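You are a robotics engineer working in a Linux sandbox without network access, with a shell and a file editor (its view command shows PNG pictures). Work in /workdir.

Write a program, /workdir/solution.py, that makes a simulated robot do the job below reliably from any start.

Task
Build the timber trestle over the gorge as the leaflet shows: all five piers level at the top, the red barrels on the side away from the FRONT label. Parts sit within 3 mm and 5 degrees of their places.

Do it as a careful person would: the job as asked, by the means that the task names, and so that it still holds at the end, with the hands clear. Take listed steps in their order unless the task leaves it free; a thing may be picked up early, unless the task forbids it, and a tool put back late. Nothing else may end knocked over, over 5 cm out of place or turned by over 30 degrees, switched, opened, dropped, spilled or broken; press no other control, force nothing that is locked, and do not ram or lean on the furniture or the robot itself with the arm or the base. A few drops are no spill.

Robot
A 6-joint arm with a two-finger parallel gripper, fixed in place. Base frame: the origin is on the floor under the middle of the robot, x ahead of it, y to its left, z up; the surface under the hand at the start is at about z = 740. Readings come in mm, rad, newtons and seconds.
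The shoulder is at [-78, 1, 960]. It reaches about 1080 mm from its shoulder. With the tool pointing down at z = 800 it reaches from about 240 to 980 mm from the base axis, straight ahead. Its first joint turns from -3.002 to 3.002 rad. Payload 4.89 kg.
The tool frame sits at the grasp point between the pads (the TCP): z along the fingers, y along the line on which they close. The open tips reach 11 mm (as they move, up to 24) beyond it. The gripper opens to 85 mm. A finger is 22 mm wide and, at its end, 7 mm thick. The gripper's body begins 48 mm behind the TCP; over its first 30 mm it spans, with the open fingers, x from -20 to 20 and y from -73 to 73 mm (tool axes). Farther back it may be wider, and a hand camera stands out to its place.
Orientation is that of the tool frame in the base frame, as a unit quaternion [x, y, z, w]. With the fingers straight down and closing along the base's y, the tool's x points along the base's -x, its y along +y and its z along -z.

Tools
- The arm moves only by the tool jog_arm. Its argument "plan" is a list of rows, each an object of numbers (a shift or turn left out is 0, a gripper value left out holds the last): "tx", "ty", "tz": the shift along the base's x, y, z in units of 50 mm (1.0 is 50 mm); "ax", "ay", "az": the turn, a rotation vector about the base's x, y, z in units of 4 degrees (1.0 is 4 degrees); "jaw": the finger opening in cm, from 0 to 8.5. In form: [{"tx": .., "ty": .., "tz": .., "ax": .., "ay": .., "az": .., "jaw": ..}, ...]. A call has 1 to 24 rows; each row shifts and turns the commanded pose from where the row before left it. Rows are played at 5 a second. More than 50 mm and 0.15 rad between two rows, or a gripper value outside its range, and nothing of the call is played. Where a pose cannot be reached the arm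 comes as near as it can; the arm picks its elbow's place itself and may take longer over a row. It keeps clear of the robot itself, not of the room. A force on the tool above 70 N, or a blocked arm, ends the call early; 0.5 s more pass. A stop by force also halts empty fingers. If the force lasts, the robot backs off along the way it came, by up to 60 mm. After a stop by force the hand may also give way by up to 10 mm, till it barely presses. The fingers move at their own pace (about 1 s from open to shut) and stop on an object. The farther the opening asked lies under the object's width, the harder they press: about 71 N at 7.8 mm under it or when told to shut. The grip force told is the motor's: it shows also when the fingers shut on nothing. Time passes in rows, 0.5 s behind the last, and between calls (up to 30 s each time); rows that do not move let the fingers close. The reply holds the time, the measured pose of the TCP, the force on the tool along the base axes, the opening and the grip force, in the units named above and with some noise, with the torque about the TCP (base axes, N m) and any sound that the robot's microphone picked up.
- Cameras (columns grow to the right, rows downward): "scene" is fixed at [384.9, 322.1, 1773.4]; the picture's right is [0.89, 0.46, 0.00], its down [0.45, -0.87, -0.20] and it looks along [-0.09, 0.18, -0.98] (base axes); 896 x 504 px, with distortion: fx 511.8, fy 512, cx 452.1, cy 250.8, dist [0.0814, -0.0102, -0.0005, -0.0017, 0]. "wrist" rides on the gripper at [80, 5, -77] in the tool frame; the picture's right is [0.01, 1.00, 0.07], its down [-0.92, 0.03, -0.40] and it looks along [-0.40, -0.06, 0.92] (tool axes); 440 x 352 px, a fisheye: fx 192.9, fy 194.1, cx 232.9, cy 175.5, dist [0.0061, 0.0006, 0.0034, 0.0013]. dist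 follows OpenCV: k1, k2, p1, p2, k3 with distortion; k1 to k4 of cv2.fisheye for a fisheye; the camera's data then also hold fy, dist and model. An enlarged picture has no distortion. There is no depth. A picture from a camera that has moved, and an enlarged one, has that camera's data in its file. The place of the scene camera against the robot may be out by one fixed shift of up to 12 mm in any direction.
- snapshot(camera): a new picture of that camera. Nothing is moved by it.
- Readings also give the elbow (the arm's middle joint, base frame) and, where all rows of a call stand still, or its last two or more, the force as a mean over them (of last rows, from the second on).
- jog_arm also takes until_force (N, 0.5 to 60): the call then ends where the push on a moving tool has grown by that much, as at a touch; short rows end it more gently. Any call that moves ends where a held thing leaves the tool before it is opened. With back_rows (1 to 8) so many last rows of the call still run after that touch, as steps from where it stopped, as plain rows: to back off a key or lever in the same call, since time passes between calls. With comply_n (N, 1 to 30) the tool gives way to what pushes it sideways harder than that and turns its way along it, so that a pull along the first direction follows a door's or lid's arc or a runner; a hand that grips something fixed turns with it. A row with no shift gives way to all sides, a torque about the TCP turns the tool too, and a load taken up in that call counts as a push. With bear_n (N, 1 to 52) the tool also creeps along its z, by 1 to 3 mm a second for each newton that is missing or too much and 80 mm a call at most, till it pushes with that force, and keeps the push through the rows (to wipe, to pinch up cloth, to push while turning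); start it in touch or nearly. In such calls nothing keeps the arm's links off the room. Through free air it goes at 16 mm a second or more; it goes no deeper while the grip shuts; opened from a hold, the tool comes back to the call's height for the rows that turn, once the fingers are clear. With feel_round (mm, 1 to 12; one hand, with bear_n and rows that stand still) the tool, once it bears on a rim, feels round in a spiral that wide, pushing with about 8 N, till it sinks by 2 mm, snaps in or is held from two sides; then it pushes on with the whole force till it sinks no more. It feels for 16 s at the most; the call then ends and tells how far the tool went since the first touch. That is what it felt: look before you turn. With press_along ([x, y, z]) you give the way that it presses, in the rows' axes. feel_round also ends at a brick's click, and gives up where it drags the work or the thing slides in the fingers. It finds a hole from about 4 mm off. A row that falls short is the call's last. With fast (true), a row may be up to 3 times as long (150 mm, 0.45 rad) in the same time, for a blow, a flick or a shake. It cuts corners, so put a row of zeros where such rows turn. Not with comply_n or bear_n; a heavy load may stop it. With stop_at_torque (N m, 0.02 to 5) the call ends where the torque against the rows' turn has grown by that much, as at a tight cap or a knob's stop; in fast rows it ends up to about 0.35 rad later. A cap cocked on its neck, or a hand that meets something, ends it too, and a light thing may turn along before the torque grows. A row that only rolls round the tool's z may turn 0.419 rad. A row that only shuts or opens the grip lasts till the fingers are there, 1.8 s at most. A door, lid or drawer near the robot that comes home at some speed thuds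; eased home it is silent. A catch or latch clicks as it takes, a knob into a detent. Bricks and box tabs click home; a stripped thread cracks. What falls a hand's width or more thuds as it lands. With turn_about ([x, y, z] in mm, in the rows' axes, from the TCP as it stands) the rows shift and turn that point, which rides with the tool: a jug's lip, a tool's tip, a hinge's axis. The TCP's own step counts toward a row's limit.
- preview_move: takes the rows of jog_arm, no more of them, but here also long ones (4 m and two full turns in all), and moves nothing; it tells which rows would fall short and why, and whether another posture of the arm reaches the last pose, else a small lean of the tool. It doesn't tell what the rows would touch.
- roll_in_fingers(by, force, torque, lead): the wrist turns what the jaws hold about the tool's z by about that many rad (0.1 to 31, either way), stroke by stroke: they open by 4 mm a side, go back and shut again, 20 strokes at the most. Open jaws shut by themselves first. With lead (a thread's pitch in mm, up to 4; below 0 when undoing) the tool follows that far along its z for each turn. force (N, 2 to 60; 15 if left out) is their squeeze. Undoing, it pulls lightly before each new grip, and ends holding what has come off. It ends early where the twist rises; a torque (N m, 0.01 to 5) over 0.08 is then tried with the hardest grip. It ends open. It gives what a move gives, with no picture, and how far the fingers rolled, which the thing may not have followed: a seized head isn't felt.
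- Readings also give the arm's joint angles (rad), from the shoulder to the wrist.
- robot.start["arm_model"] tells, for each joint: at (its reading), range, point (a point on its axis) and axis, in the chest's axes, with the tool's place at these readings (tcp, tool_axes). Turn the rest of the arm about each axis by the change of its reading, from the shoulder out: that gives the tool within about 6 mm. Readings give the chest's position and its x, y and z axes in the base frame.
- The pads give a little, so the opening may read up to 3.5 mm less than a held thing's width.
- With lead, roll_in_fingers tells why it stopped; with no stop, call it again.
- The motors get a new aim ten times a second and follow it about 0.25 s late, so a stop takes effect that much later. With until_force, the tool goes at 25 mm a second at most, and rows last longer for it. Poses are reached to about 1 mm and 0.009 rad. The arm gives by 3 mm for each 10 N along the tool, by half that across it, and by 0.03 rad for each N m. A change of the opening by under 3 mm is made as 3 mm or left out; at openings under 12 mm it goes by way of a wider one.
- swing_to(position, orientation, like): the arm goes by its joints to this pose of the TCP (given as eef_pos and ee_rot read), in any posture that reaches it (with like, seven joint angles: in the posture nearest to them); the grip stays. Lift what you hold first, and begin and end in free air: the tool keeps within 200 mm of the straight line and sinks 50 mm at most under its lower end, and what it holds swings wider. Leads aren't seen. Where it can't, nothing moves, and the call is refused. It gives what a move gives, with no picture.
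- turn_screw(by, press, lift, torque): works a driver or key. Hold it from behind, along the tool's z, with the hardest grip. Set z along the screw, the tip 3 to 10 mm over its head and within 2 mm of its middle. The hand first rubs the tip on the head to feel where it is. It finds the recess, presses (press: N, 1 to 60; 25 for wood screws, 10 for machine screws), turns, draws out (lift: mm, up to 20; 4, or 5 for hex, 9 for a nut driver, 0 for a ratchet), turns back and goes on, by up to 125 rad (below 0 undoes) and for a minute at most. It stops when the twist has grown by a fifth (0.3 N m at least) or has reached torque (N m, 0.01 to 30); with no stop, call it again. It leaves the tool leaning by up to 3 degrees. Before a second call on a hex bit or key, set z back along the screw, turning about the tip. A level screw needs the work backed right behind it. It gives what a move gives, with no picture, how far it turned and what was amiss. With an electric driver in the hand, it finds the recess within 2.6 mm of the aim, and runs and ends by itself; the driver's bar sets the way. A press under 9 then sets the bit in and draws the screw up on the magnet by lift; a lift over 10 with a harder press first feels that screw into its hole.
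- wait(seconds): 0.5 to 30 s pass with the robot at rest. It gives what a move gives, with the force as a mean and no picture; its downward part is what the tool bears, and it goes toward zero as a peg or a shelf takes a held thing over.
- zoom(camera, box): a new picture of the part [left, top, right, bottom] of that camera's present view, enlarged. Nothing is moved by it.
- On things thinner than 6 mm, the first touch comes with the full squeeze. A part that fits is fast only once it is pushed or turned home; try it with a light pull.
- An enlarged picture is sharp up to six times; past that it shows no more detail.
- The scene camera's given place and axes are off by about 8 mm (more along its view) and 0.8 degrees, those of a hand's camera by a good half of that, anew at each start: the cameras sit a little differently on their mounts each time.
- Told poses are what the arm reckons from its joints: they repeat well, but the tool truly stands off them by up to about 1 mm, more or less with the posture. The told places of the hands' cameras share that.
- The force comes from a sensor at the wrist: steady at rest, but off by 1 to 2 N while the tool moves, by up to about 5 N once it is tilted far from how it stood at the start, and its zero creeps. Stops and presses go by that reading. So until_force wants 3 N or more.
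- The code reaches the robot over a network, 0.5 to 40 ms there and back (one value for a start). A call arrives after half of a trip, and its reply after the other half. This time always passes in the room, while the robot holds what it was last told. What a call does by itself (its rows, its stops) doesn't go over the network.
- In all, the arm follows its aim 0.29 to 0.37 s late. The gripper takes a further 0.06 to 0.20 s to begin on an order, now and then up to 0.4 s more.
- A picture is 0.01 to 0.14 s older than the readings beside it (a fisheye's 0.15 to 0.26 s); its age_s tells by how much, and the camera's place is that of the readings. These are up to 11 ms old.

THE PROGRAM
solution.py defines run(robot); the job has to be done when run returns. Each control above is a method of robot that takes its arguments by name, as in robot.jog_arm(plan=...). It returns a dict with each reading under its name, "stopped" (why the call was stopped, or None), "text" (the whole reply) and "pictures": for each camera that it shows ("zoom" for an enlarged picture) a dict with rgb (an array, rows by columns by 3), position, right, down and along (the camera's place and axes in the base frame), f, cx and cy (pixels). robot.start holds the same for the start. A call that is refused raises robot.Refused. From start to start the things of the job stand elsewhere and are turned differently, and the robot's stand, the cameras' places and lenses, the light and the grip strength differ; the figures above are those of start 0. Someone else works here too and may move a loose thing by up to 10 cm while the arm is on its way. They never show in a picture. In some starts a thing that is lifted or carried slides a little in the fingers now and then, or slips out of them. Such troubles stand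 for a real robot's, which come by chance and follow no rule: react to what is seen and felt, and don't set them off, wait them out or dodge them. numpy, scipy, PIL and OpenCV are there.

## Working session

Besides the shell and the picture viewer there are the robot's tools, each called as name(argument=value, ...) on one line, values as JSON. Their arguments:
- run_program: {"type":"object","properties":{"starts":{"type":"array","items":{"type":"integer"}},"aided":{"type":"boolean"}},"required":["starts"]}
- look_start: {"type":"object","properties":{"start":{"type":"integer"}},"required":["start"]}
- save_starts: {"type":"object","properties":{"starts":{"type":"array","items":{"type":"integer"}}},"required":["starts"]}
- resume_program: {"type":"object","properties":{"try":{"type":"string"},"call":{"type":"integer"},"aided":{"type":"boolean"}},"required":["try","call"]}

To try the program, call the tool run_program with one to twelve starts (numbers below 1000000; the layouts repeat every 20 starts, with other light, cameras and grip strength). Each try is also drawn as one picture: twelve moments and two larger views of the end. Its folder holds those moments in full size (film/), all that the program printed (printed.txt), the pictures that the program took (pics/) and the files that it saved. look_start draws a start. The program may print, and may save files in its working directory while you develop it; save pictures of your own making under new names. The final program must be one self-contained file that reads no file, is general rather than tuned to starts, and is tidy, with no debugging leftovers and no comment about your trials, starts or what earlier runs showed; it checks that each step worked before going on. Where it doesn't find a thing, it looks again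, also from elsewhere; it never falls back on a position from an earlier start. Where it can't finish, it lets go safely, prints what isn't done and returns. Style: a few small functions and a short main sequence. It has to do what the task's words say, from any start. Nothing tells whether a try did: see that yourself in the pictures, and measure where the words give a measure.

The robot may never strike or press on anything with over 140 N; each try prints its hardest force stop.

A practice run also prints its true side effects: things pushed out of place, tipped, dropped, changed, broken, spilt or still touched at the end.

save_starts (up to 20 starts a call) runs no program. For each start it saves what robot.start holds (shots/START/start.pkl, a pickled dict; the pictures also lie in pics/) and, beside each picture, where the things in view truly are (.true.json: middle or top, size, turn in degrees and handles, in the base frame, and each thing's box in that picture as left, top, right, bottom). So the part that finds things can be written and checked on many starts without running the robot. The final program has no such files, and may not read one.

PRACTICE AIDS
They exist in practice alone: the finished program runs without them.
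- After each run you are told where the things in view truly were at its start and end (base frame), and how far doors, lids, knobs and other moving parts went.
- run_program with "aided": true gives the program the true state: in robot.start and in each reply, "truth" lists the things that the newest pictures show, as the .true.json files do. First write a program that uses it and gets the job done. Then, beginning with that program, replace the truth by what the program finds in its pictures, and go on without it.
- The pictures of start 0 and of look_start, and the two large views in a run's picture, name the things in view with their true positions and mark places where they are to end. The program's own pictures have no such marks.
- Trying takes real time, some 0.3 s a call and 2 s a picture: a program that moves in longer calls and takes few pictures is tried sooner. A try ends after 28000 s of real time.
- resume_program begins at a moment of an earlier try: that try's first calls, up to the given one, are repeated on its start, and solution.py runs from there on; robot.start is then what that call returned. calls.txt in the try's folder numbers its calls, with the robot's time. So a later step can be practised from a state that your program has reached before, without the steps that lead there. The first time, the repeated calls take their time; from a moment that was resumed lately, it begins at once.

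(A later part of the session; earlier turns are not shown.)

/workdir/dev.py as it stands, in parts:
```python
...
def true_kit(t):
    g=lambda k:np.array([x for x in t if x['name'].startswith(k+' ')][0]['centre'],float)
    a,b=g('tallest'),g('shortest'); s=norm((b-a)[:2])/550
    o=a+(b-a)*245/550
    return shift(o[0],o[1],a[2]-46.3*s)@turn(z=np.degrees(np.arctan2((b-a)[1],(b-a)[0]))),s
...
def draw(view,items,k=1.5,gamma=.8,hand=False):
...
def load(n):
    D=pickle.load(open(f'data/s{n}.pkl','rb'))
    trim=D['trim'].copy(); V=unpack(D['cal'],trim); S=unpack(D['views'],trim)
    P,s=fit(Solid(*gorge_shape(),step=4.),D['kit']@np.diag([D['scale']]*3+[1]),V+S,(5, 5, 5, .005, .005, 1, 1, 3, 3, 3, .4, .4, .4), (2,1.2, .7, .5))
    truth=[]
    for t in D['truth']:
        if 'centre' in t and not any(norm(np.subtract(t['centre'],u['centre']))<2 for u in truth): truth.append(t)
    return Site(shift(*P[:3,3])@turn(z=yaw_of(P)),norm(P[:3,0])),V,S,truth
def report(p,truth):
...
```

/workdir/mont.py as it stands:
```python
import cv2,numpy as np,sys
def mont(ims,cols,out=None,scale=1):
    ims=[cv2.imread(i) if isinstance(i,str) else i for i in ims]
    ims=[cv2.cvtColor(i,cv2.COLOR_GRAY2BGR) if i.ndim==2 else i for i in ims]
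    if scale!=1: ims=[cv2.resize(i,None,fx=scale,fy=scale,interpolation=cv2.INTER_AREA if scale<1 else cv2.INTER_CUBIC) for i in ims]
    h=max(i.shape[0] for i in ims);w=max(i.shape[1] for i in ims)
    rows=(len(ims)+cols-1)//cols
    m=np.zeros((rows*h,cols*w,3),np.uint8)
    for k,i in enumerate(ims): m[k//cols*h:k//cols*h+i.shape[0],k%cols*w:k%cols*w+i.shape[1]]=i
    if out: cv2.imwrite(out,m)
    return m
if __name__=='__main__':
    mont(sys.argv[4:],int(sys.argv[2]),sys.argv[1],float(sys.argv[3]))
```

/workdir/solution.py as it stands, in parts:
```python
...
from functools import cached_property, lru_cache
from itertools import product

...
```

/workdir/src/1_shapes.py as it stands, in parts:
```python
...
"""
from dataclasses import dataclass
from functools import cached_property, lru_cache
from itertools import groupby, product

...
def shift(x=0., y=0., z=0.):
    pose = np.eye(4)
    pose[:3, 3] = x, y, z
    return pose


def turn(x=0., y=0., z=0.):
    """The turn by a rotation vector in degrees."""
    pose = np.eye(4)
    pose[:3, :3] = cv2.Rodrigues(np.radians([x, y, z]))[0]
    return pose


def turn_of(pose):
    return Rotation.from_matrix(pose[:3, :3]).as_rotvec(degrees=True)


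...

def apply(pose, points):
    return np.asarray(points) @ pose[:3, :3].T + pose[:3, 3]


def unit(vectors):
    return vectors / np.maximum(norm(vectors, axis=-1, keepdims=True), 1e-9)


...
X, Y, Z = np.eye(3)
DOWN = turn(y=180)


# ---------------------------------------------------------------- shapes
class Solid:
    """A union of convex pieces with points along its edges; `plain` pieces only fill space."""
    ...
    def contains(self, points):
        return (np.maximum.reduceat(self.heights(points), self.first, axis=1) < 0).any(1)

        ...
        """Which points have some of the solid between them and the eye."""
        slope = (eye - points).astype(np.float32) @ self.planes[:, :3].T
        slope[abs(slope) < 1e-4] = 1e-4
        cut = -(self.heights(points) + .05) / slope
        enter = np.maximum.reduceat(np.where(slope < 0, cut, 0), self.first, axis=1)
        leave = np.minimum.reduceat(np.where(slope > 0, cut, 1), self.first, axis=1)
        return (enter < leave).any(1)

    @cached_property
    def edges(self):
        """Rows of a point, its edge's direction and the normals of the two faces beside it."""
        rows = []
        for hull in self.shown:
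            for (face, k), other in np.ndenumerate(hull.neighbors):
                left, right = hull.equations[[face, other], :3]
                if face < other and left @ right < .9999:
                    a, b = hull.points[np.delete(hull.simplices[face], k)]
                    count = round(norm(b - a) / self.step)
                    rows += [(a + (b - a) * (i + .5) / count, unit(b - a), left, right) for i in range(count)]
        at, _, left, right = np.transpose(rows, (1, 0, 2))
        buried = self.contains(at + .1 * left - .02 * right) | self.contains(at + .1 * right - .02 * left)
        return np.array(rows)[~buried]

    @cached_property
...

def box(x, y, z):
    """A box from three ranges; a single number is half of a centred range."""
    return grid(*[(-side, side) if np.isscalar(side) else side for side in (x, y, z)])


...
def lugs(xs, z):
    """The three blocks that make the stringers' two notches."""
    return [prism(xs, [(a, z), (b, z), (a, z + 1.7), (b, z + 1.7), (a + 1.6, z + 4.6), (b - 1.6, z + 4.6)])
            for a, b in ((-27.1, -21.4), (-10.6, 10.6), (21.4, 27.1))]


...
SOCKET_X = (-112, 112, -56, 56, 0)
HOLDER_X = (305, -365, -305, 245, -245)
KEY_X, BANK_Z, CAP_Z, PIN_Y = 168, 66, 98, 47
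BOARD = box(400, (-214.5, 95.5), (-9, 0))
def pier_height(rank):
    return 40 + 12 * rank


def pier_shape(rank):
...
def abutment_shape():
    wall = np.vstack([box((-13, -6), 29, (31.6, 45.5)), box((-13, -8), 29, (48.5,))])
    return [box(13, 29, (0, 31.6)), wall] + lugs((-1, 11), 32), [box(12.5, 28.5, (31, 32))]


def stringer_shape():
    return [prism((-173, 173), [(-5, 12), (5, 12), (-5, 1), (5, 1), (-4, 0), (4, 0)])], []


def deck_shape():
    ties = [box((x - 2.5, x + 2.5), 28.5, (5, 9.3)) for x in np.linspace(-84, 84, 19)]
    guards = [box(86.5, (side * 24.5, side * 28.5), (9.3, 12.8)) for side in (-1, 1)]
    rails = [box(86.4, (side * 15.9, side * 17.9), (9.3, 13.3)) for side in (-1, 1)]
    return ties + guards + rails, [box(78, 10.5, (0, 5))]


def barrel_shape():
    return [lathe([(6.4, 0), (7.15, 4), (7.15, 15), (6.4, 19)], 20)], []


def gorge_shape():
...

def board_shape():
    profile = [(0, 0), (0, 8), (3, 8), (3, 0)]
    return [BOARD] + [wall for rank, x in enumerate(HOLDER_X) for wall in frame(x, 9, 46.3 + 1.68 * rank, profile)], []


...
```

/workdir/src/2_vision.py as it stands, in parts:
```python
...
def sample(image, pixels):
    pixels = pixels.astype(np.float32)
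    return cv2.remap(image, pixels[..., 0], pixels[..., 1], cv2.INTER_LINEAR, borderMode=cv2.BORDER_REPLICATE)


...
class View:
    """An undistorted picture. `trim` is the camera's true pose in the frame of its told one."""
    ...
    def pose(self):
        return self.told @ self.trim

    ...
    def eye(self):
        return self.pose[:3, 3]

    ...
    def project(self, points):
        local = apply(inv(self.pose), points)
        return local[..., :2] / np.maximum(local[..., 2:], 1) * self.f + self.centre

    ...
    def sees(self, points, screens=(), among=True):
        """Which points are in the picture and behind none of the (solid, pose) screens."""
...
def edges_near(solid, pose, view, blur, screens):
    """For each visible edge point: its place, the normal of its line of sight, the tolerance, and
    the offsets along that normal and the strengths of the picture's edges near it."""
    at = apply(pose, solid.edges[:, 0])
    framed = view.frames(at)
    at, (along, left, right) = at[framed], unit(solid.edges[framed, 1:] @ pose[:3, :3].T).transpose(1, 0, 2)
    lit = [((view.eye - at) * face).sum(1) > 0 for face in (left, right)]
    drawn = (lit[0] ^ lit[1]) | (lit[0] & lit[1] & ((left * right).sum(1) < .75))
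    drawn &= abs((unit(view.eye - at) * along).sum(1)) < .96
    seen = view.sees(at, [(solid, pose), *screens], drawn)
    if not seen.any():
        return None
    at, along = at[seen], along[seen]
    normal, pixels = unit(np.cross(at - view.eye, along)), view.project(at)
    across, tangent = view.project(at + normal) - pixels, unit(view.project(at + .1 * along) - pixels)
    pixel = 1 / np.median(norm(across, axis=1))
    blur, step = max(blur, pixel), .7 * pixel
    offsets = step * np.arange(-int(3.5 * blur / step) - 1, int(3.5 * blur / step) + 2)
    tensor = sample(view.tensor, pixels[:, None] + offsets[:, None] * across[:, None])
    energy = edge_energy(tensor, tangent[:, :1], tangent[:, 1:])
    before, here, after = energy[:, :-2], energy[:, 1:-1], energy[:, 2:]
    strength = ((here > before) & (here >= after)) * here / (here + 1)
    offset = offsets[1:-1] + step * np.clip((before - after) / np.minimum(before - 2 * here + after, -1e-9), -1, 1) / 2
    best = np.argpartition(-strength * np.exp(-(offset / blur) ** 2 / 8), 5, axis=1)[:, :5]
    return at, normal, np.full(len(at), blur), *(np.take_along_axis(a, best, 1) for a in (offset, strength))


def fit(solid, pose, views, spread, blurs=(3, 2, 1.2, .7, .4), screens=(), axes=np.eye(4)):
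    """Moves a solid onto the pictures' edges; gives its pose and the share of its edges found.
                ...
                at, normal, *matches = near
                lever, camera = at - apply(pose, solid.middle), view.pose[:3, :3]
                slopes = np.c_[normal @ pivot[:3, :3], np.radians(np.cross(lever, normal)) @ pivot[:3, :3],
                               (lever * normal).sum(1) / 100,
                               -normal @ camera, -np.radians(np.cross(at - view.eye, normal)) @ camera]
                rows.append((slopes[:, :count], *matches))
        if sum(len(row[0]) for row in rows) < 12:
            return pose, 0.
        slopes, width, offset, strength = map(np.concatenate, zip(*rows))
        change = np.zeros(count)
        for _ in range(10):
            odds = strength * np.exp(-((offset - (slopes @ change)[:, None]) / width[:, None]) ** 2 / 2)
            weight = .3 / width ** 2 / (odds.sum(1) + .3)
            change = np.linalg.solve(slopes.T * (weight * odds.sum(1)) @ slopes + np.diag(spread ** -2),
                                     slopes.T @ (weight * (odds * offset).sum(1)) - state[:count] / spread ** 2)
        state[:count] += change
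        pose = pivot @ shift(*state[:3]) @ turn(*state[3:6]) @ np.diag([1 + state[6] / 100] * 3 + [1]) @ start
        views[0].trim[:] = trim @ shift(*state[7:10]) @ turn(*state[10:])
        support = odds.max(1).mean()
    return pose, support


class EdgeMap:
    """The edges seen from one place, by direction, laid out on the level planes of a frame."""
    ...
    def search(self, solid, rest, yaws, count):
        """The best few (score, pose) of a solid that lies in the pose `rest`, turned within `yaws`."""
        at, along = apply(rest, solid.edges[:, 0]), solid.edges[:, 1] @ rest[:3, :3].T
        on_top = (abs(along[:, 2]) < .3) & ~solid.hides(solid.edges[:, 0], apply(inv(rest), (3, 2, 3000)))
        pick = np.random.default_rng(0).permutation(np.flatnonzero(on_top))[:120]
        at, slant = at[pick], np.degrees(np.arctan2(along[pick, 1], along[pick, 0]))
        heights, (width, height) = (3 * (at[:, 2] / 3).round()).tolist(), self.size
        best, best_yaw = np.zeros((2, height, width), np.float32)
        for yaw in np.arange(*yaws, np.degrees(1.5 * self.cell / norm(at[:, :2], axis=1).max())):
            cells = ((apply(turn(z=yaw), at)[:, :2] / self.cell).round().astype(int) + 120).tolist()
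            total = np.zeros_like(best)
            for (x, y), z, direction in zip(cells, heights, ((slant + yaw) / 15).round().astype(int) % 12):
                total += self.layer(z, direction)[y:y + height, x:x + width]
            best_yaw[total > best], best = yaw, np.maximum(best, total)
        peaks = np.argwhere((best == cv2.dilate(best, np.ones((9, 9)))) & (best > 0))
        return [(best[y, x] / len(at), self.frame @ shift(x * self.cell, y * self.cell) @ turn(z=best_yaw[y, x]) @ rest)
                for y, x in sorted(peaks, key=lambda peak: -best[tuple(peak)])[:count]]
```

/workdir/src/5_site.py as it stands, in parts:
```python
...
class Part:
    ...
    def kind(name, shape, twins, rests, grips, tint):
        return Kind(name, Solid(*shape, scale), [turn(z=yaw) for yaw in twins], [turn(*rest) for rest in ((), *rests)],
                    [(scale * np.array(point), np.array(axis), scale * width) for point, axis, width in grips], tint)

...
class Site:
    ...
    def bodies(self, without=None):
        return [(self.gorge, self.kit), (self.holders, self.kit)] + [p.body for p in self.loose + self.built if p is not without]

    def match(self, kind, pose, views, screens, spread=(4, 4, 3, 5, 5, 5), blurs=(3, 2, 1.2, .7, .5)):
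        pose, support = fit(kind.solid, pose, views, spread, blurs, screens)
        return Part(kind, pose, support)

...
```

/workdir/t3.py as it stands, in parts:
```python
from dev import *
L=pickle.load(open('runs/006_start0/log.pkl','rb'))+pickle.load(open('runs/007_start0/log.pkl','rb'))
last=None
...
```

View /workdir/v/d4.png

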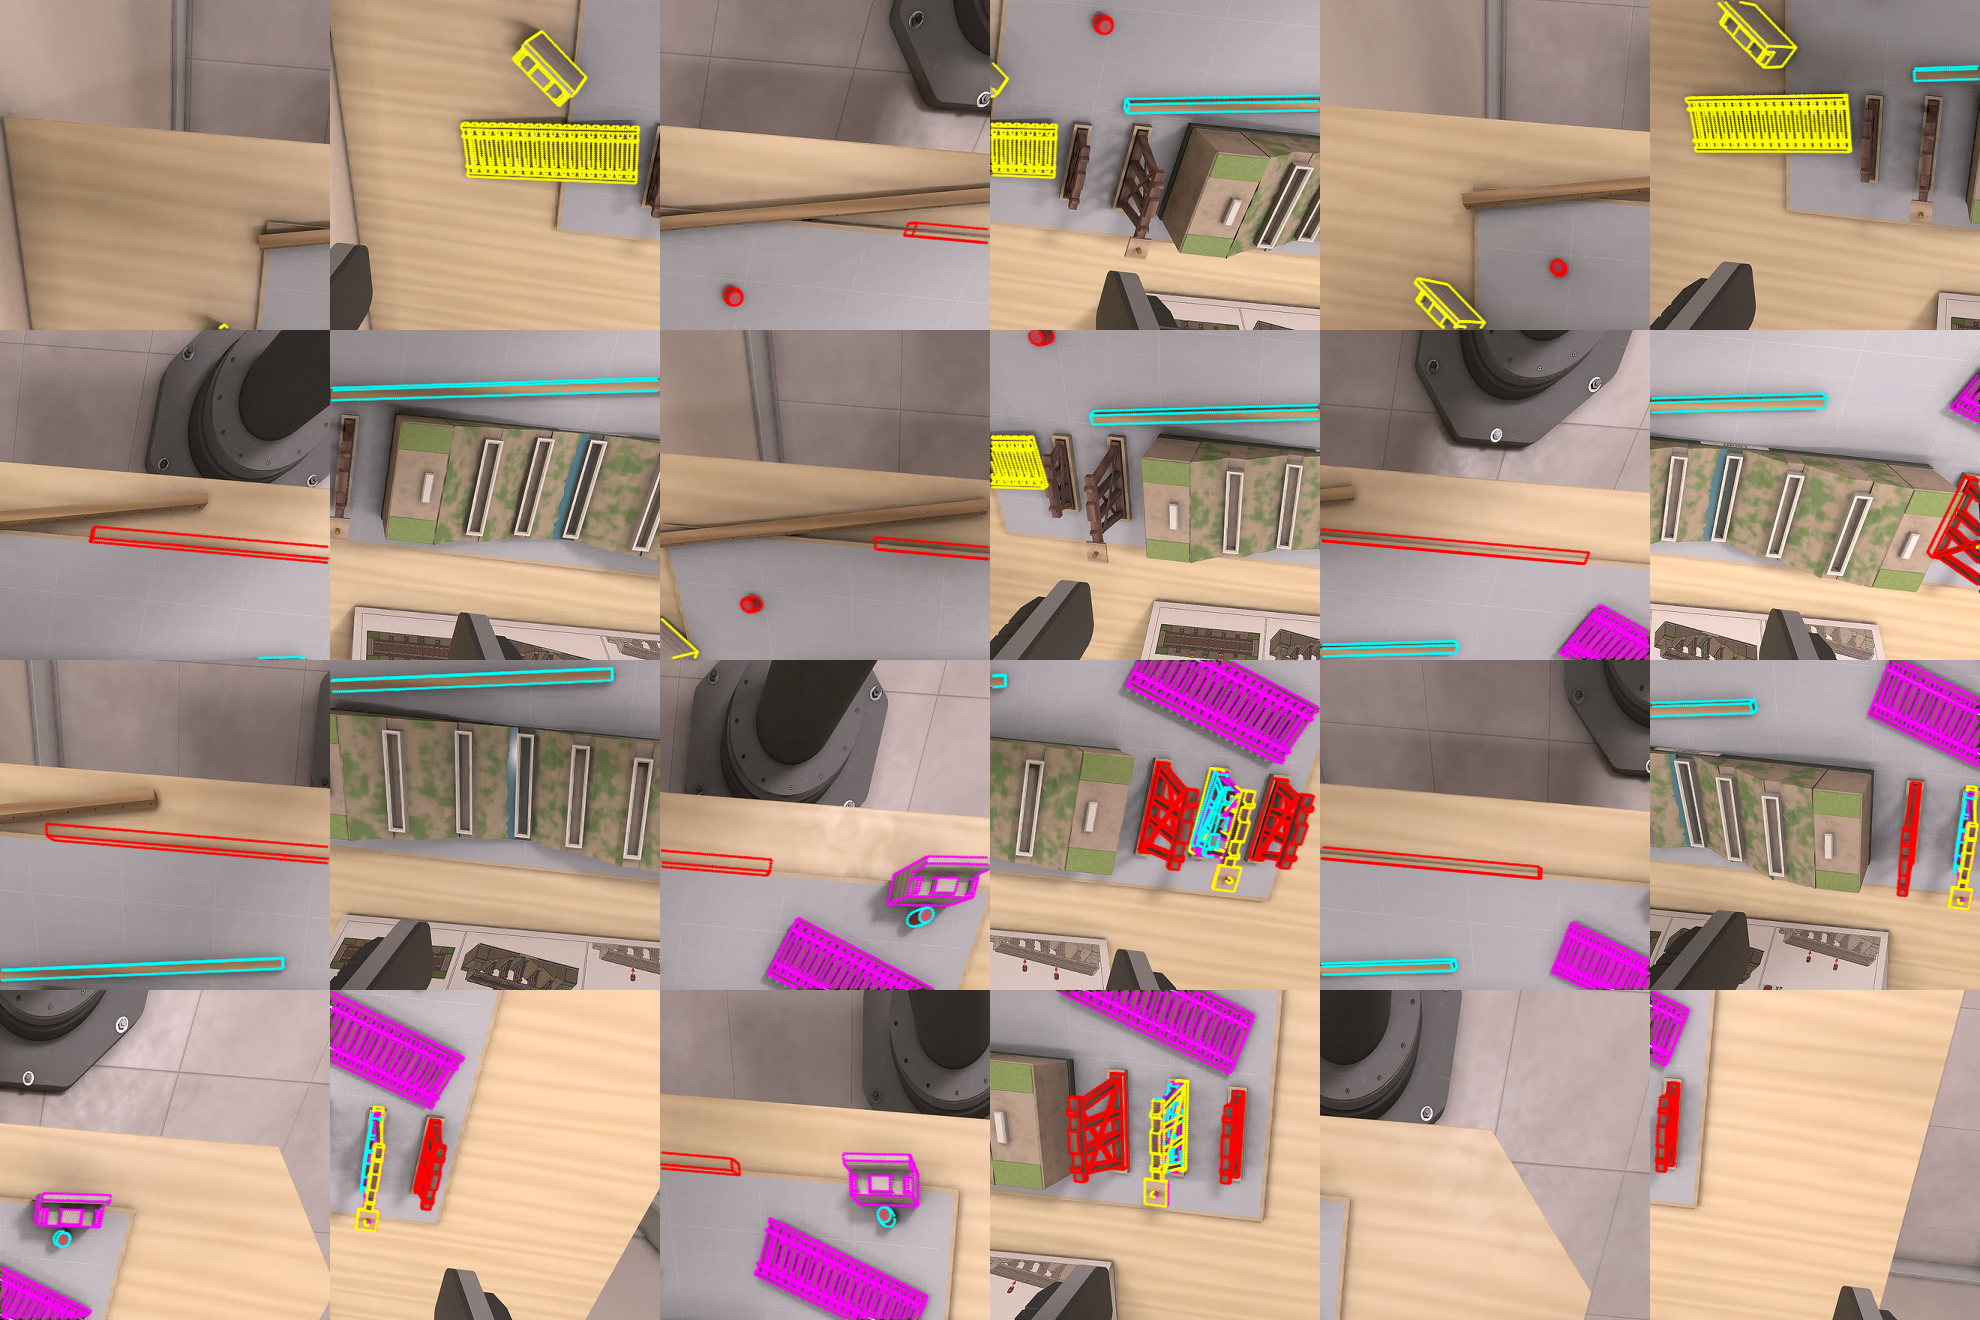

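```bash
cd /workdir && cat > t6.py <<'E'
from dev import *
site,V,S,truth=load(0); trim=V[0].trim
L=pickle.load(open('runs/006_start0/log.pkl','rb'))
K={s.kind.name:s.kind for s in site.steps}
W=[View(e['pic'],trim) for e in L]
p=site.match(K['stringer'],shift(224,532,748)@turn(z=11),W[74:80],[],blurs=(3,2,1,.5,.3)); print(report(p,truth),p.pose[:3,3])
ims=[draw(v,[p.body],1.1) for v in W[74:80]]
P=[site.match(K[n+' pier'],site.kit@shift(x*site.scale),W[25:50],site.bodies(),blurs=(3,2,1,.5,.3)) for n,x in zip(('shortest', 'short', 'medium', 'tall', 'tallest'),HOLDER_X)]
for p in P: print(report(p,truth))
ims+=[draw(W[i],[p.body for p in P],1.1) for i in (27,29,33,36,41,46)]
mont(ims,4,'v/a.png')
E
python3 t6.py
```

```text
0.77 d=0 yaw+0 tilt 0/0 [223.72279798 532.12233494 747.94483677]
0.43 d=2 yaw+0 tilt 0/0
0.50 d=0 yaw+0 tilt 0/0
0.53 d=1 yaw+0 tilt 0/0
0.55 d=1 yaw+0 tilt 0/0
0.55 d=1 yaw+0 tilt 0/0
```

View /workdir/v/a.png

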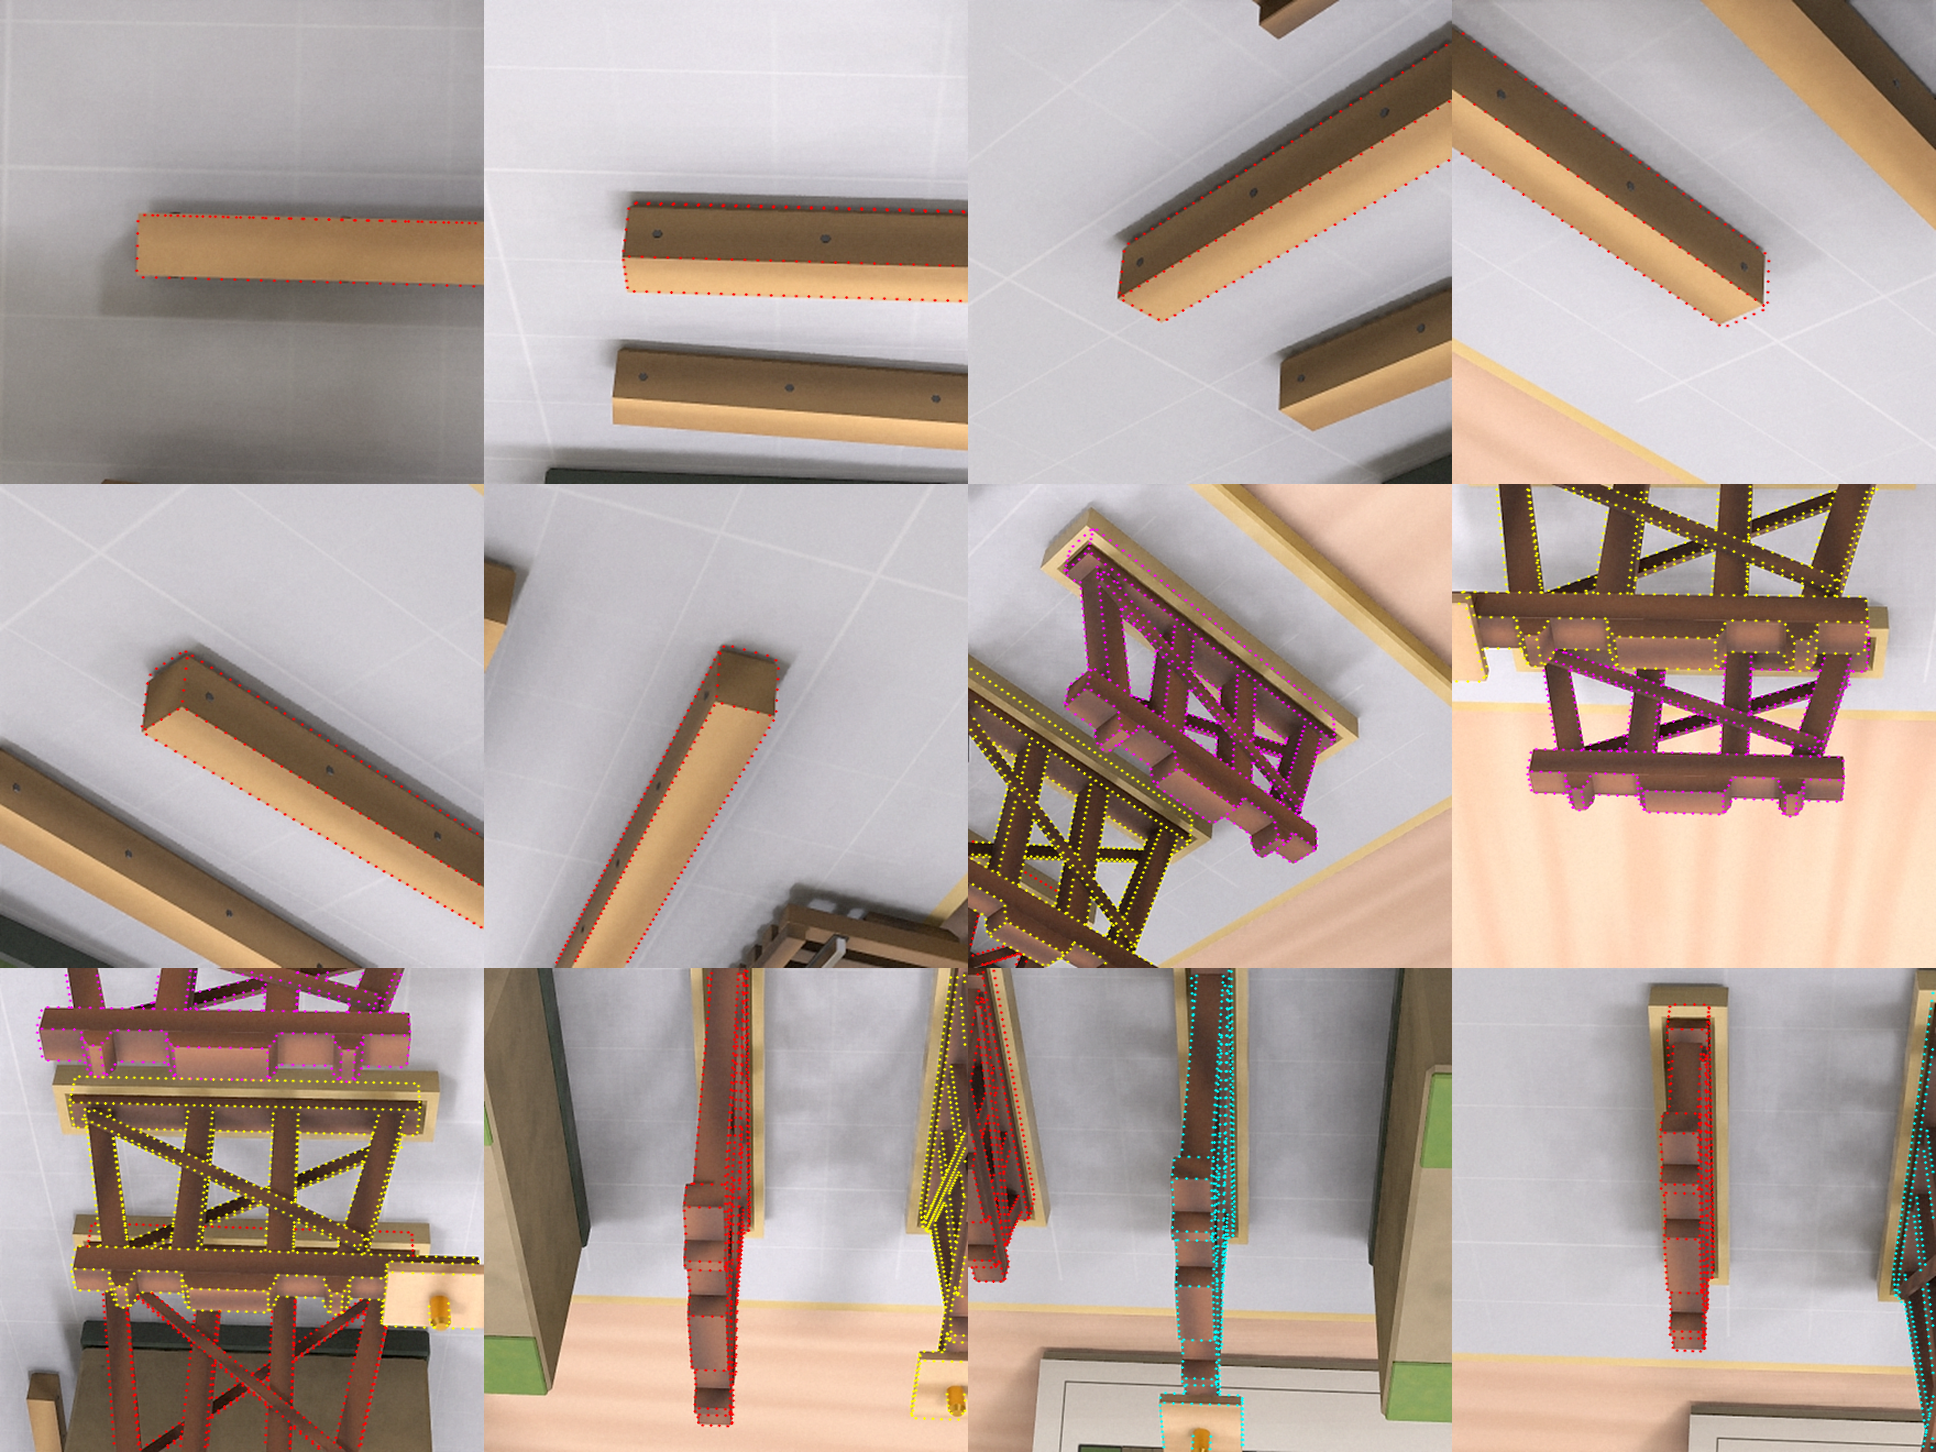

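```bash
cd /workdir && python3 - <<'E'
s=open('src/1_shapes.py').read()
s=s.replace('''    @cached_property
    def skin(self):''','''    @cached_property
    def merit(self):
        """How much each edge point counts: more where few run its way, as at the ends of a beam."""
        way = abs(self.edges[:, 1]).argmax(1)
        return np.bincount(way)[way] ** -.6

    @cached_property
    def skin(self):''')
open('src/1_shapes.py','w').write(s)
s=open('src/2_vision.py').read()
s=s.replace('''    """For each visible edge point: its place, the normal of its line of sight, the tolerance, and
    the offsets along that normal and the strengths of the picture's edges near it."""''','''    """For each visible edge point: its place, the normal of its line of sight, its merit, the tolerance,
    and the offsets along that normal and the strengths of the picture's edges near it."""''')
s=s.replace('''    return at, normal, np.full(len(at), blur), *(np.take_along_axis(a, best, 1) for a in (offset, strength))''','''    offset, strength = np.take_along_axis(offset, best, 1), np.take_along_axis(strength, best, 1)
    return at, normal, solid.merit[framed][seen], np.full(len(at), blur), offset, strength''')
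s=s.replace("slopes, width, offset, strength = map","slopes, merit, width, offset, strength = map")
s=s.replace("weight = .3 / width ** 2 /","weight = min(.3, 3 / len(slopes) ** .5) / width ** 2 /")
s=s.replace("support = odds.max(1).mean()","support = np.average(odds.max(1), weights=merit)")
s=s.replace('''        pick = np.random.default_rng(0).permutation(np.flatnonzero(on_top))[:120]
''','''        pick = np.searchsorted(np.cumsum(solid.merit * on_top), np.arange(.5, 90) / 90 * (solid.merit @ on_top))
''')
open('src/2_vision.py','w').write(s)
E
cat > t6.py <<'E'
from dev import *
np.set_printoptions(precision=2,suppress=True)
for n in map(int,sys.argv[1:]):
    site,V,S,truth=load(n)
    K={s.kind.name:s.kind for s in site.steps}
    t=time.time()
    M=np.array([[site.match(K[nm+' pier'],site.kit@shift(x*site.scale)@turn(z=yaw),S,site.bodies(),(1,1,.7,.5,1,1),(1.5,1,.5)).score for x in HOLDER_X] for nm,yaw in zip(('shortest', 'short', 'medium', 'tall', 'tallest','medium','tall'),(0,0,0,0,0,180,180))])
    print(n,'diag',np.diag(M),'best other',np.where(np.eye(7,5)>0,0,M).max(0),'%.0fs'%(time.time()-t))
E
export OMP_NUM_THREADS=1 OPENBLAS_NUM_THREADS=1; (python3 t6.py 0 1 2 3 15 16 > o1.txt 2>&1 & python3 t6.py 4 10 13 17 18 19 > o2.txt 2>&1; wait); cat o1.txt o2.txt
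```

```text
0 diag [0.39 0.42 0.47 0.51 0.5 ] best other [0.19 0.26 0.37 0.43 0.25] 2s
1 diag [0.39 0.4  0.44 0.46 0.45] best other [0.18 0.27 0.36 0.39 0.26] 2s
2 diag [0.32 0.36 0.42 0.42 0.44] best other [0.18 0.24 0.33 0.35 0.23] 2s
3 diag [0.36 0.4  0.43 0.44 0.47] best other [0.16 0.26 0.35 0.38 0.24] 2s
15 diag [0.31 0.31 0.37 0.42 0.41] best other [0.17 0.22 0.29 0.35 0.25] 2s
16 diag [0.32 0.33 0.37 0.44 0.41] best other [0.16 0.23 0.29 0.39 0.26] 2s
4 diag [0.36 0.43 0.45 0.44 0.48] best other [0.21 0.26 0.36 0.37 0.27] 3s
10 diag [0.32 0.37 0.39 0.39 0.41] best other [0.19 0.23 0.31 0.33 0.25] 2s
13 diag [0.36 0.39 0.4  0.44 0.44] best other [0.19 0.23 0.33 0.37 0.26] 2s
17 diag [0.36 0.39 0.4  0.42 0.43] best other [0.21 0.25 0.33 0.35 0.25] 2s
18 diag [0.36 0.4  0.44 0.4  0.46] best other [0.2  0.24 0.34 0.32 0.25] 2s
19 diag [0.37 0.21 0.41 0.47 0.46] best other [0.18 0.21 0.33 0.38 0.26] 2s
```

```bash
cd /workdir && cat > src/5_site.py <<'E'


# ---------------------------------------------------------------- the parts and their places

@dataclass(eq=False)
class Kind:
    name: str
    solid: Solid
    twins: list        # the turns that leave it as it is
    rests: list        # the turns in which it can lie, upright first
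    grips: list        # (point, closing axis, width, cost)
    depth: float       # how far it goes into its seat
    least: float       # the share of its edges that has to show
    redness: float     # the least log(red / green) of its faces

    def lying(self, rest):
        """The pose in which it lies that way on z = 0, with its middle over the origin."""
        pose = rest @ shift(*-self.solid.middle)
        return shift(z=-apply(pose, self.solid.corners)[:, 2].min()) @ pose


@dataclass(eq=False)
class Part:
    kind: Kind
    pose: np.ndarray
    score: float = 0.

    @property
    def body(self):
        return self.kind.solid, self.pose

    @property
    def middle(self):
        return apply(self.pose, self.kind.solid.middle)

    @property
    def points(self):
        return apply(self.pose, self.kind.solid.points)

    def overlaps(self, other):
        at, normals = self.kind.solid.skin.transpose(1, 0, 2)
        inside, corners = apply(inv(other.pose) @ self.pose, at - 2 * normals), other.kind.solid.corners
        return ((inside > corners.min(0) - 1) & (inside < corners.max(0) + 1)).all(1).mean() > .25

    def miss(self, place):
        """How far it is from a place, in mm and in degrees."""
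        angle = min(norm(turn_of(inv(place.pose @ twin) @ self.pose)) for twin in self.kind.twins)
        if len(self.kind.twins) > 2:
            angle = tilt_of(self.pose)
        return np.array([norm(self.middle - place.middle), angle])


def leaflet_steps(scale):
    """The kind of part and its pose in the kit's frame for each step, in the leaflet's order."""
    def kind(name, shape, twins, rests, grips, depth, least, redness=-1.):
        return Kind(name, Solid(*shape, scale), [turn(z=360 * k / twins) for k in range(twins)],
                    [turn(*rest) for rest in ((), *rests)],
                    [(scale * np.array(point), axis, scale * width, cost) for point, axis, width, cost in grips],
                    scale * depth, least, redness)

    def place(x, y, z, yaw=0):
        return shift(x * scale, y * scale, z * scale) @ turn(z=yaw)

    def pier(rank):
        name, top, plain = ('shortest', 'short', 'medium', 'tall', 'tallest')[rank], pier_height(rank), rank not in (2, 3)
        grips = [((0, 0, top - 3.5), X, 8, 0)]
        return (kind(f'{name} pier', pier_shape(rank), 1 + plain, [(0, 90), (0, -90)][plain:], grips, 9, .27),
                place(SOCKET_X[rank], 0, CAP_Z - top))

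    abutment = kind('abutment', abutment_shape(), 1, [(0, 90), (0, -90), (90,), (-90,)],
                    [((0, 0, 17), Y, 58, 0), ((0, 0, 17), X, 26, 1)], 6.3, .42)
    stringer = kind('stringer', stringer_shape(), 2, [],
                    [((x, 0, 9.5), Y, 10, abs(abs(x) - 84) / 20) for x in range(-140, 141, 56)], 16.5, .5)
    deck = kind('deck', deck_shape(), 2, [],
                [((x, 0, 9.5), Y, 57, abs(x) / 20) for x in range(-60, 61, 20)], 7, .45)
    barrel = kind('barrel', barrel_shape(), 12, [(90,)],
                  [((0, 0, 10.5), apply(turn(z=yaw), X), 14.3, 0) for yaw in range(0, 180, 30)], 6.7, .5, .45)
    return [pier(4), (abutment, place(-KEY_X, 0, BANK_Z)), (abutment, place(KEY_X, 0, BANK_Z, 180)),
            pier(2), pier(3), pier(0), pier(1),
            *[(stringer, place(0, y, CAP_Z)) for y in (16, -16)],
            *[(deck, place(x, 0, CAP_Z + 7)) for x in (-87.2, 87.2)],
            *[(barrel, place(SOCKET_X[rank], PIN_Y, CAP_Z + 3)) for rank in (2, 3)]]


def redness(part, views):
    """The median log(red / green) of the part's visible faces."""
    at, normals = apply(part.pose, part.kind.solid.skin[:, 0]), part.kind.solid.skin[:, 1] @ part.pose[:3, :3].T
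    colours = [np.ones((1, 3))]
    for view in views:
        seen = view.sees(at, among=(unit(view.eye - at) * normals).sum(1) > .3)
        if seen.any():
            colours.append(sample(view.rgb, view.project(at[None, seen]))[0] + 5.)
    red, green, _ = np.vstack(colours).T
    return np.median(np.log(red / green))


def distinct(parts):
    """The parts by falling score, without those that overlap a better one."""
    kept = []
    for part in sorted(parts, key=lambda part: -part.score):
        if not any(part.overlaps(better) for better in kept):
            kept.append(part)
    return kept


class Site:
    """What is known of the table: the kit, the places to fill, the parts in them and the loose parts."""

    def __init__(self, kit, scale):
        self.kit, self.scale, self.loose, self.built = kit, scale, [], {}
        self.gorge, self.holders = Solid(*gorge_shape(), scale), Solid(*holders_shape(), scale)
        self.board, self.table = Solid([BOARD], scale=scale), scale * BOARD[:, 2].min()
        self.places = [Part(kind, kit @ pose) for kind, pose in leaflet_steps(scale)]

    def parts(self, without=None):
        return [part for part in (*self.loose, *self.built.values()) if part is not without]

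    def bodies(self, without=None):
        return [(self.gorge, self.kit), (self.holders, self.kit), *(part.body for part in self.parts(without))]

    def missing(self):
        return Counter(place.kind for place in self.places) - Counter(part.kind for part in self.parts())

    def match(self, part, views, spread=(4, 4, 2, 3, 3, 5), blurs=(3, 2, 1.2, .7, .5), axes=np.eye(4)):
        return Part(part.kind, *fit(*part.body, views, spread, blurs, self.bodies(part), axes))

    def settled(self, part):
        """The part as it comes to rest on the board and the table."""
        points, middle = part.points[::3], part.middle
        on_board = self.board.contains(apply(inv(self.kit), points) * (1, 1, 0) - Z)
        gaps, lever = points[:, 2] - self.kit[2, 3] - self.table * ~on_board, points - middle
        rise, *tip = linprog([1, 0, 0], np.c_[-np.ones(len(points)), -lever[:, 1], lever[:, 0]], gaps,
                             bounds=[(None, None), (-.2, .2), (-.2, .2)]).x
        return Part(part.kind, shift(*middle + rise * Z) @ turn(*np.degrees(tip)) @ shift(*-middle) @ part.pose)

    def guesses(self, kind, views):
        """Parts of this kind that might explain the edges in pictures taken from one place."""
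        x = apply(inv(self.kit), views[0].eye)[0]
        edges, found = EdgeMap(views, self.kit, (x - 340, -340), (x + 340, 180), 2., self.bodies()), []
        for rest in kind.rests:
            yaws = 0, 360 / (len(kind.twins) if rest is kind.rests[0] else 1)
            parts = [Part(kind, pose, score) for score, pose in edges.search(kind.solid, kind.lying(rest), yaws, 25)]
            found += distinct(part for part in parts if redness(part, views) > kind.redness)
        for part in sorted(found, key=lambda part: -part.score)[:4]:
            sight = (part.middle - views[0].eye) / (part.middle - views[0].eye)[2]
            yield from (Part(kind, shift(*drop * sight) @ part.pose) for drop in (0, self.table))
            yield self.settled(Part(kind, shift(*self.table / 3 * sight) @ part.pose))

    def accept(self, parts):
        for part in distinct(parts):
            if part.score > .6 * part.kind.least: LOG.append(part)  #DEV
            if part.score > part.kind.least and part.kind in self.missing() and not any(map(part.overlaps, self.parts())):
                self.loose.append(part)

    def take_stock(self, stations):
        """Finds the loose parts: where they last were, the piers in their holders, the others anywhere."""
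        views, near = sum(stations, []), {'spread': (1, 1, .7, .5, 1, 1), 'blurs': (1.5, 1, .5)}
        stayed = [self.match(part, views, **near) for part in self.loose]
        self.loose = []
        self.accept(stayed)
        self.accept([self.match(Part(kind, self.kit @ shift(x * self.scale) @ turn(z=yaw)), views, **near)
                     for kind in self.missing() if 'pier' in kind.name for x in HOLDER_X for yaw in (0, 180)])
        for kind in sorted(self.missing(), key=lambda kind: -len(kind.solid.edges)):
            self.accept([self.match(guess, views) for station in stations for guess in self.guesses(kind, station)])
E
python3 - <<'E'
s=open('src/1_shapes.py').read()
s=s.replace("from dataclasses","from collections import Counter\nfrom dataclasses").replace("import groupby, product","import product")
s=s.replace('''def board_shape():''','''def holders_shape():''').replace("return [BOARD] + [wall for","return [wall for")
s=s.replace('''def apply(pose''','''def tilt_of(pose):
    return np.degrees(np.arctan2(norm(pose[:2, 2]), pose[2, 2]))


def apply(pose''')
s=s.replace('''

def box(x, y, z):''','''
    @cached_property
    def points(self):
        return np.vstack([self.corners, self.edges[:, 0], self.skin[:, 0]])


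def box(x, y, z):''')
s=s.replace("DOWN = turn(y=180)\n","DOWN = turn(y=180)\nLOG = []  #DEV\n")
open('src/1_shapes.py','w').write(s)
E
cat > t5.py <<'E'
from dev import *
from itertools import groupby
for n in map(int,sys.argv[1:]):
    site,V,S,truth=load(n); t=time.time(); LOG.clear()
    site.take_stock([list(g) for _,g in groupby(S,key=lambda v:tuple(v.told[:2,3].round(-1)))])
    print('== start',n,'%.0fs'%(time.time()-t),[k.name for k in site.missing()])
    print('  piers',' | '.join(report(p,truth)[:9] for p in site.loose if 'pier' in p.kind.name))
    for nm in('deck','stringer','abutment','barrel'):
        print('  '+nm[:4],' | '.join(report(p,truth) for p in [p for p in LOG if p.kind.name==nm][:3]),flush=True)
    mont([draw(v,[p.body for p in site.loose],.75) for v in S],6,f'v/d{n}.png')
    pickle.dump((site.kit,site.scale,[(p.kind.name,p.pose) for p in site.loose]),open(f'data/p{n}.pkl','wb'))
E
export OMP_NUM_THREADS=1 OPENBLAS_NUM_THREADS=1; (python3 t5.py 0 1 2 3 4 5 6 7 8 9 > o1.txt 2>&1 & python3 t5.py 10 11 12 13 14 15 16 17 18 19 > o2.txt 2>&1; wait); cat o1.txt o2.txt
```

```text
Still running in the background as job /tmp/bash_jobs.1000/d71ab2326b33 (pid 2497).
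```

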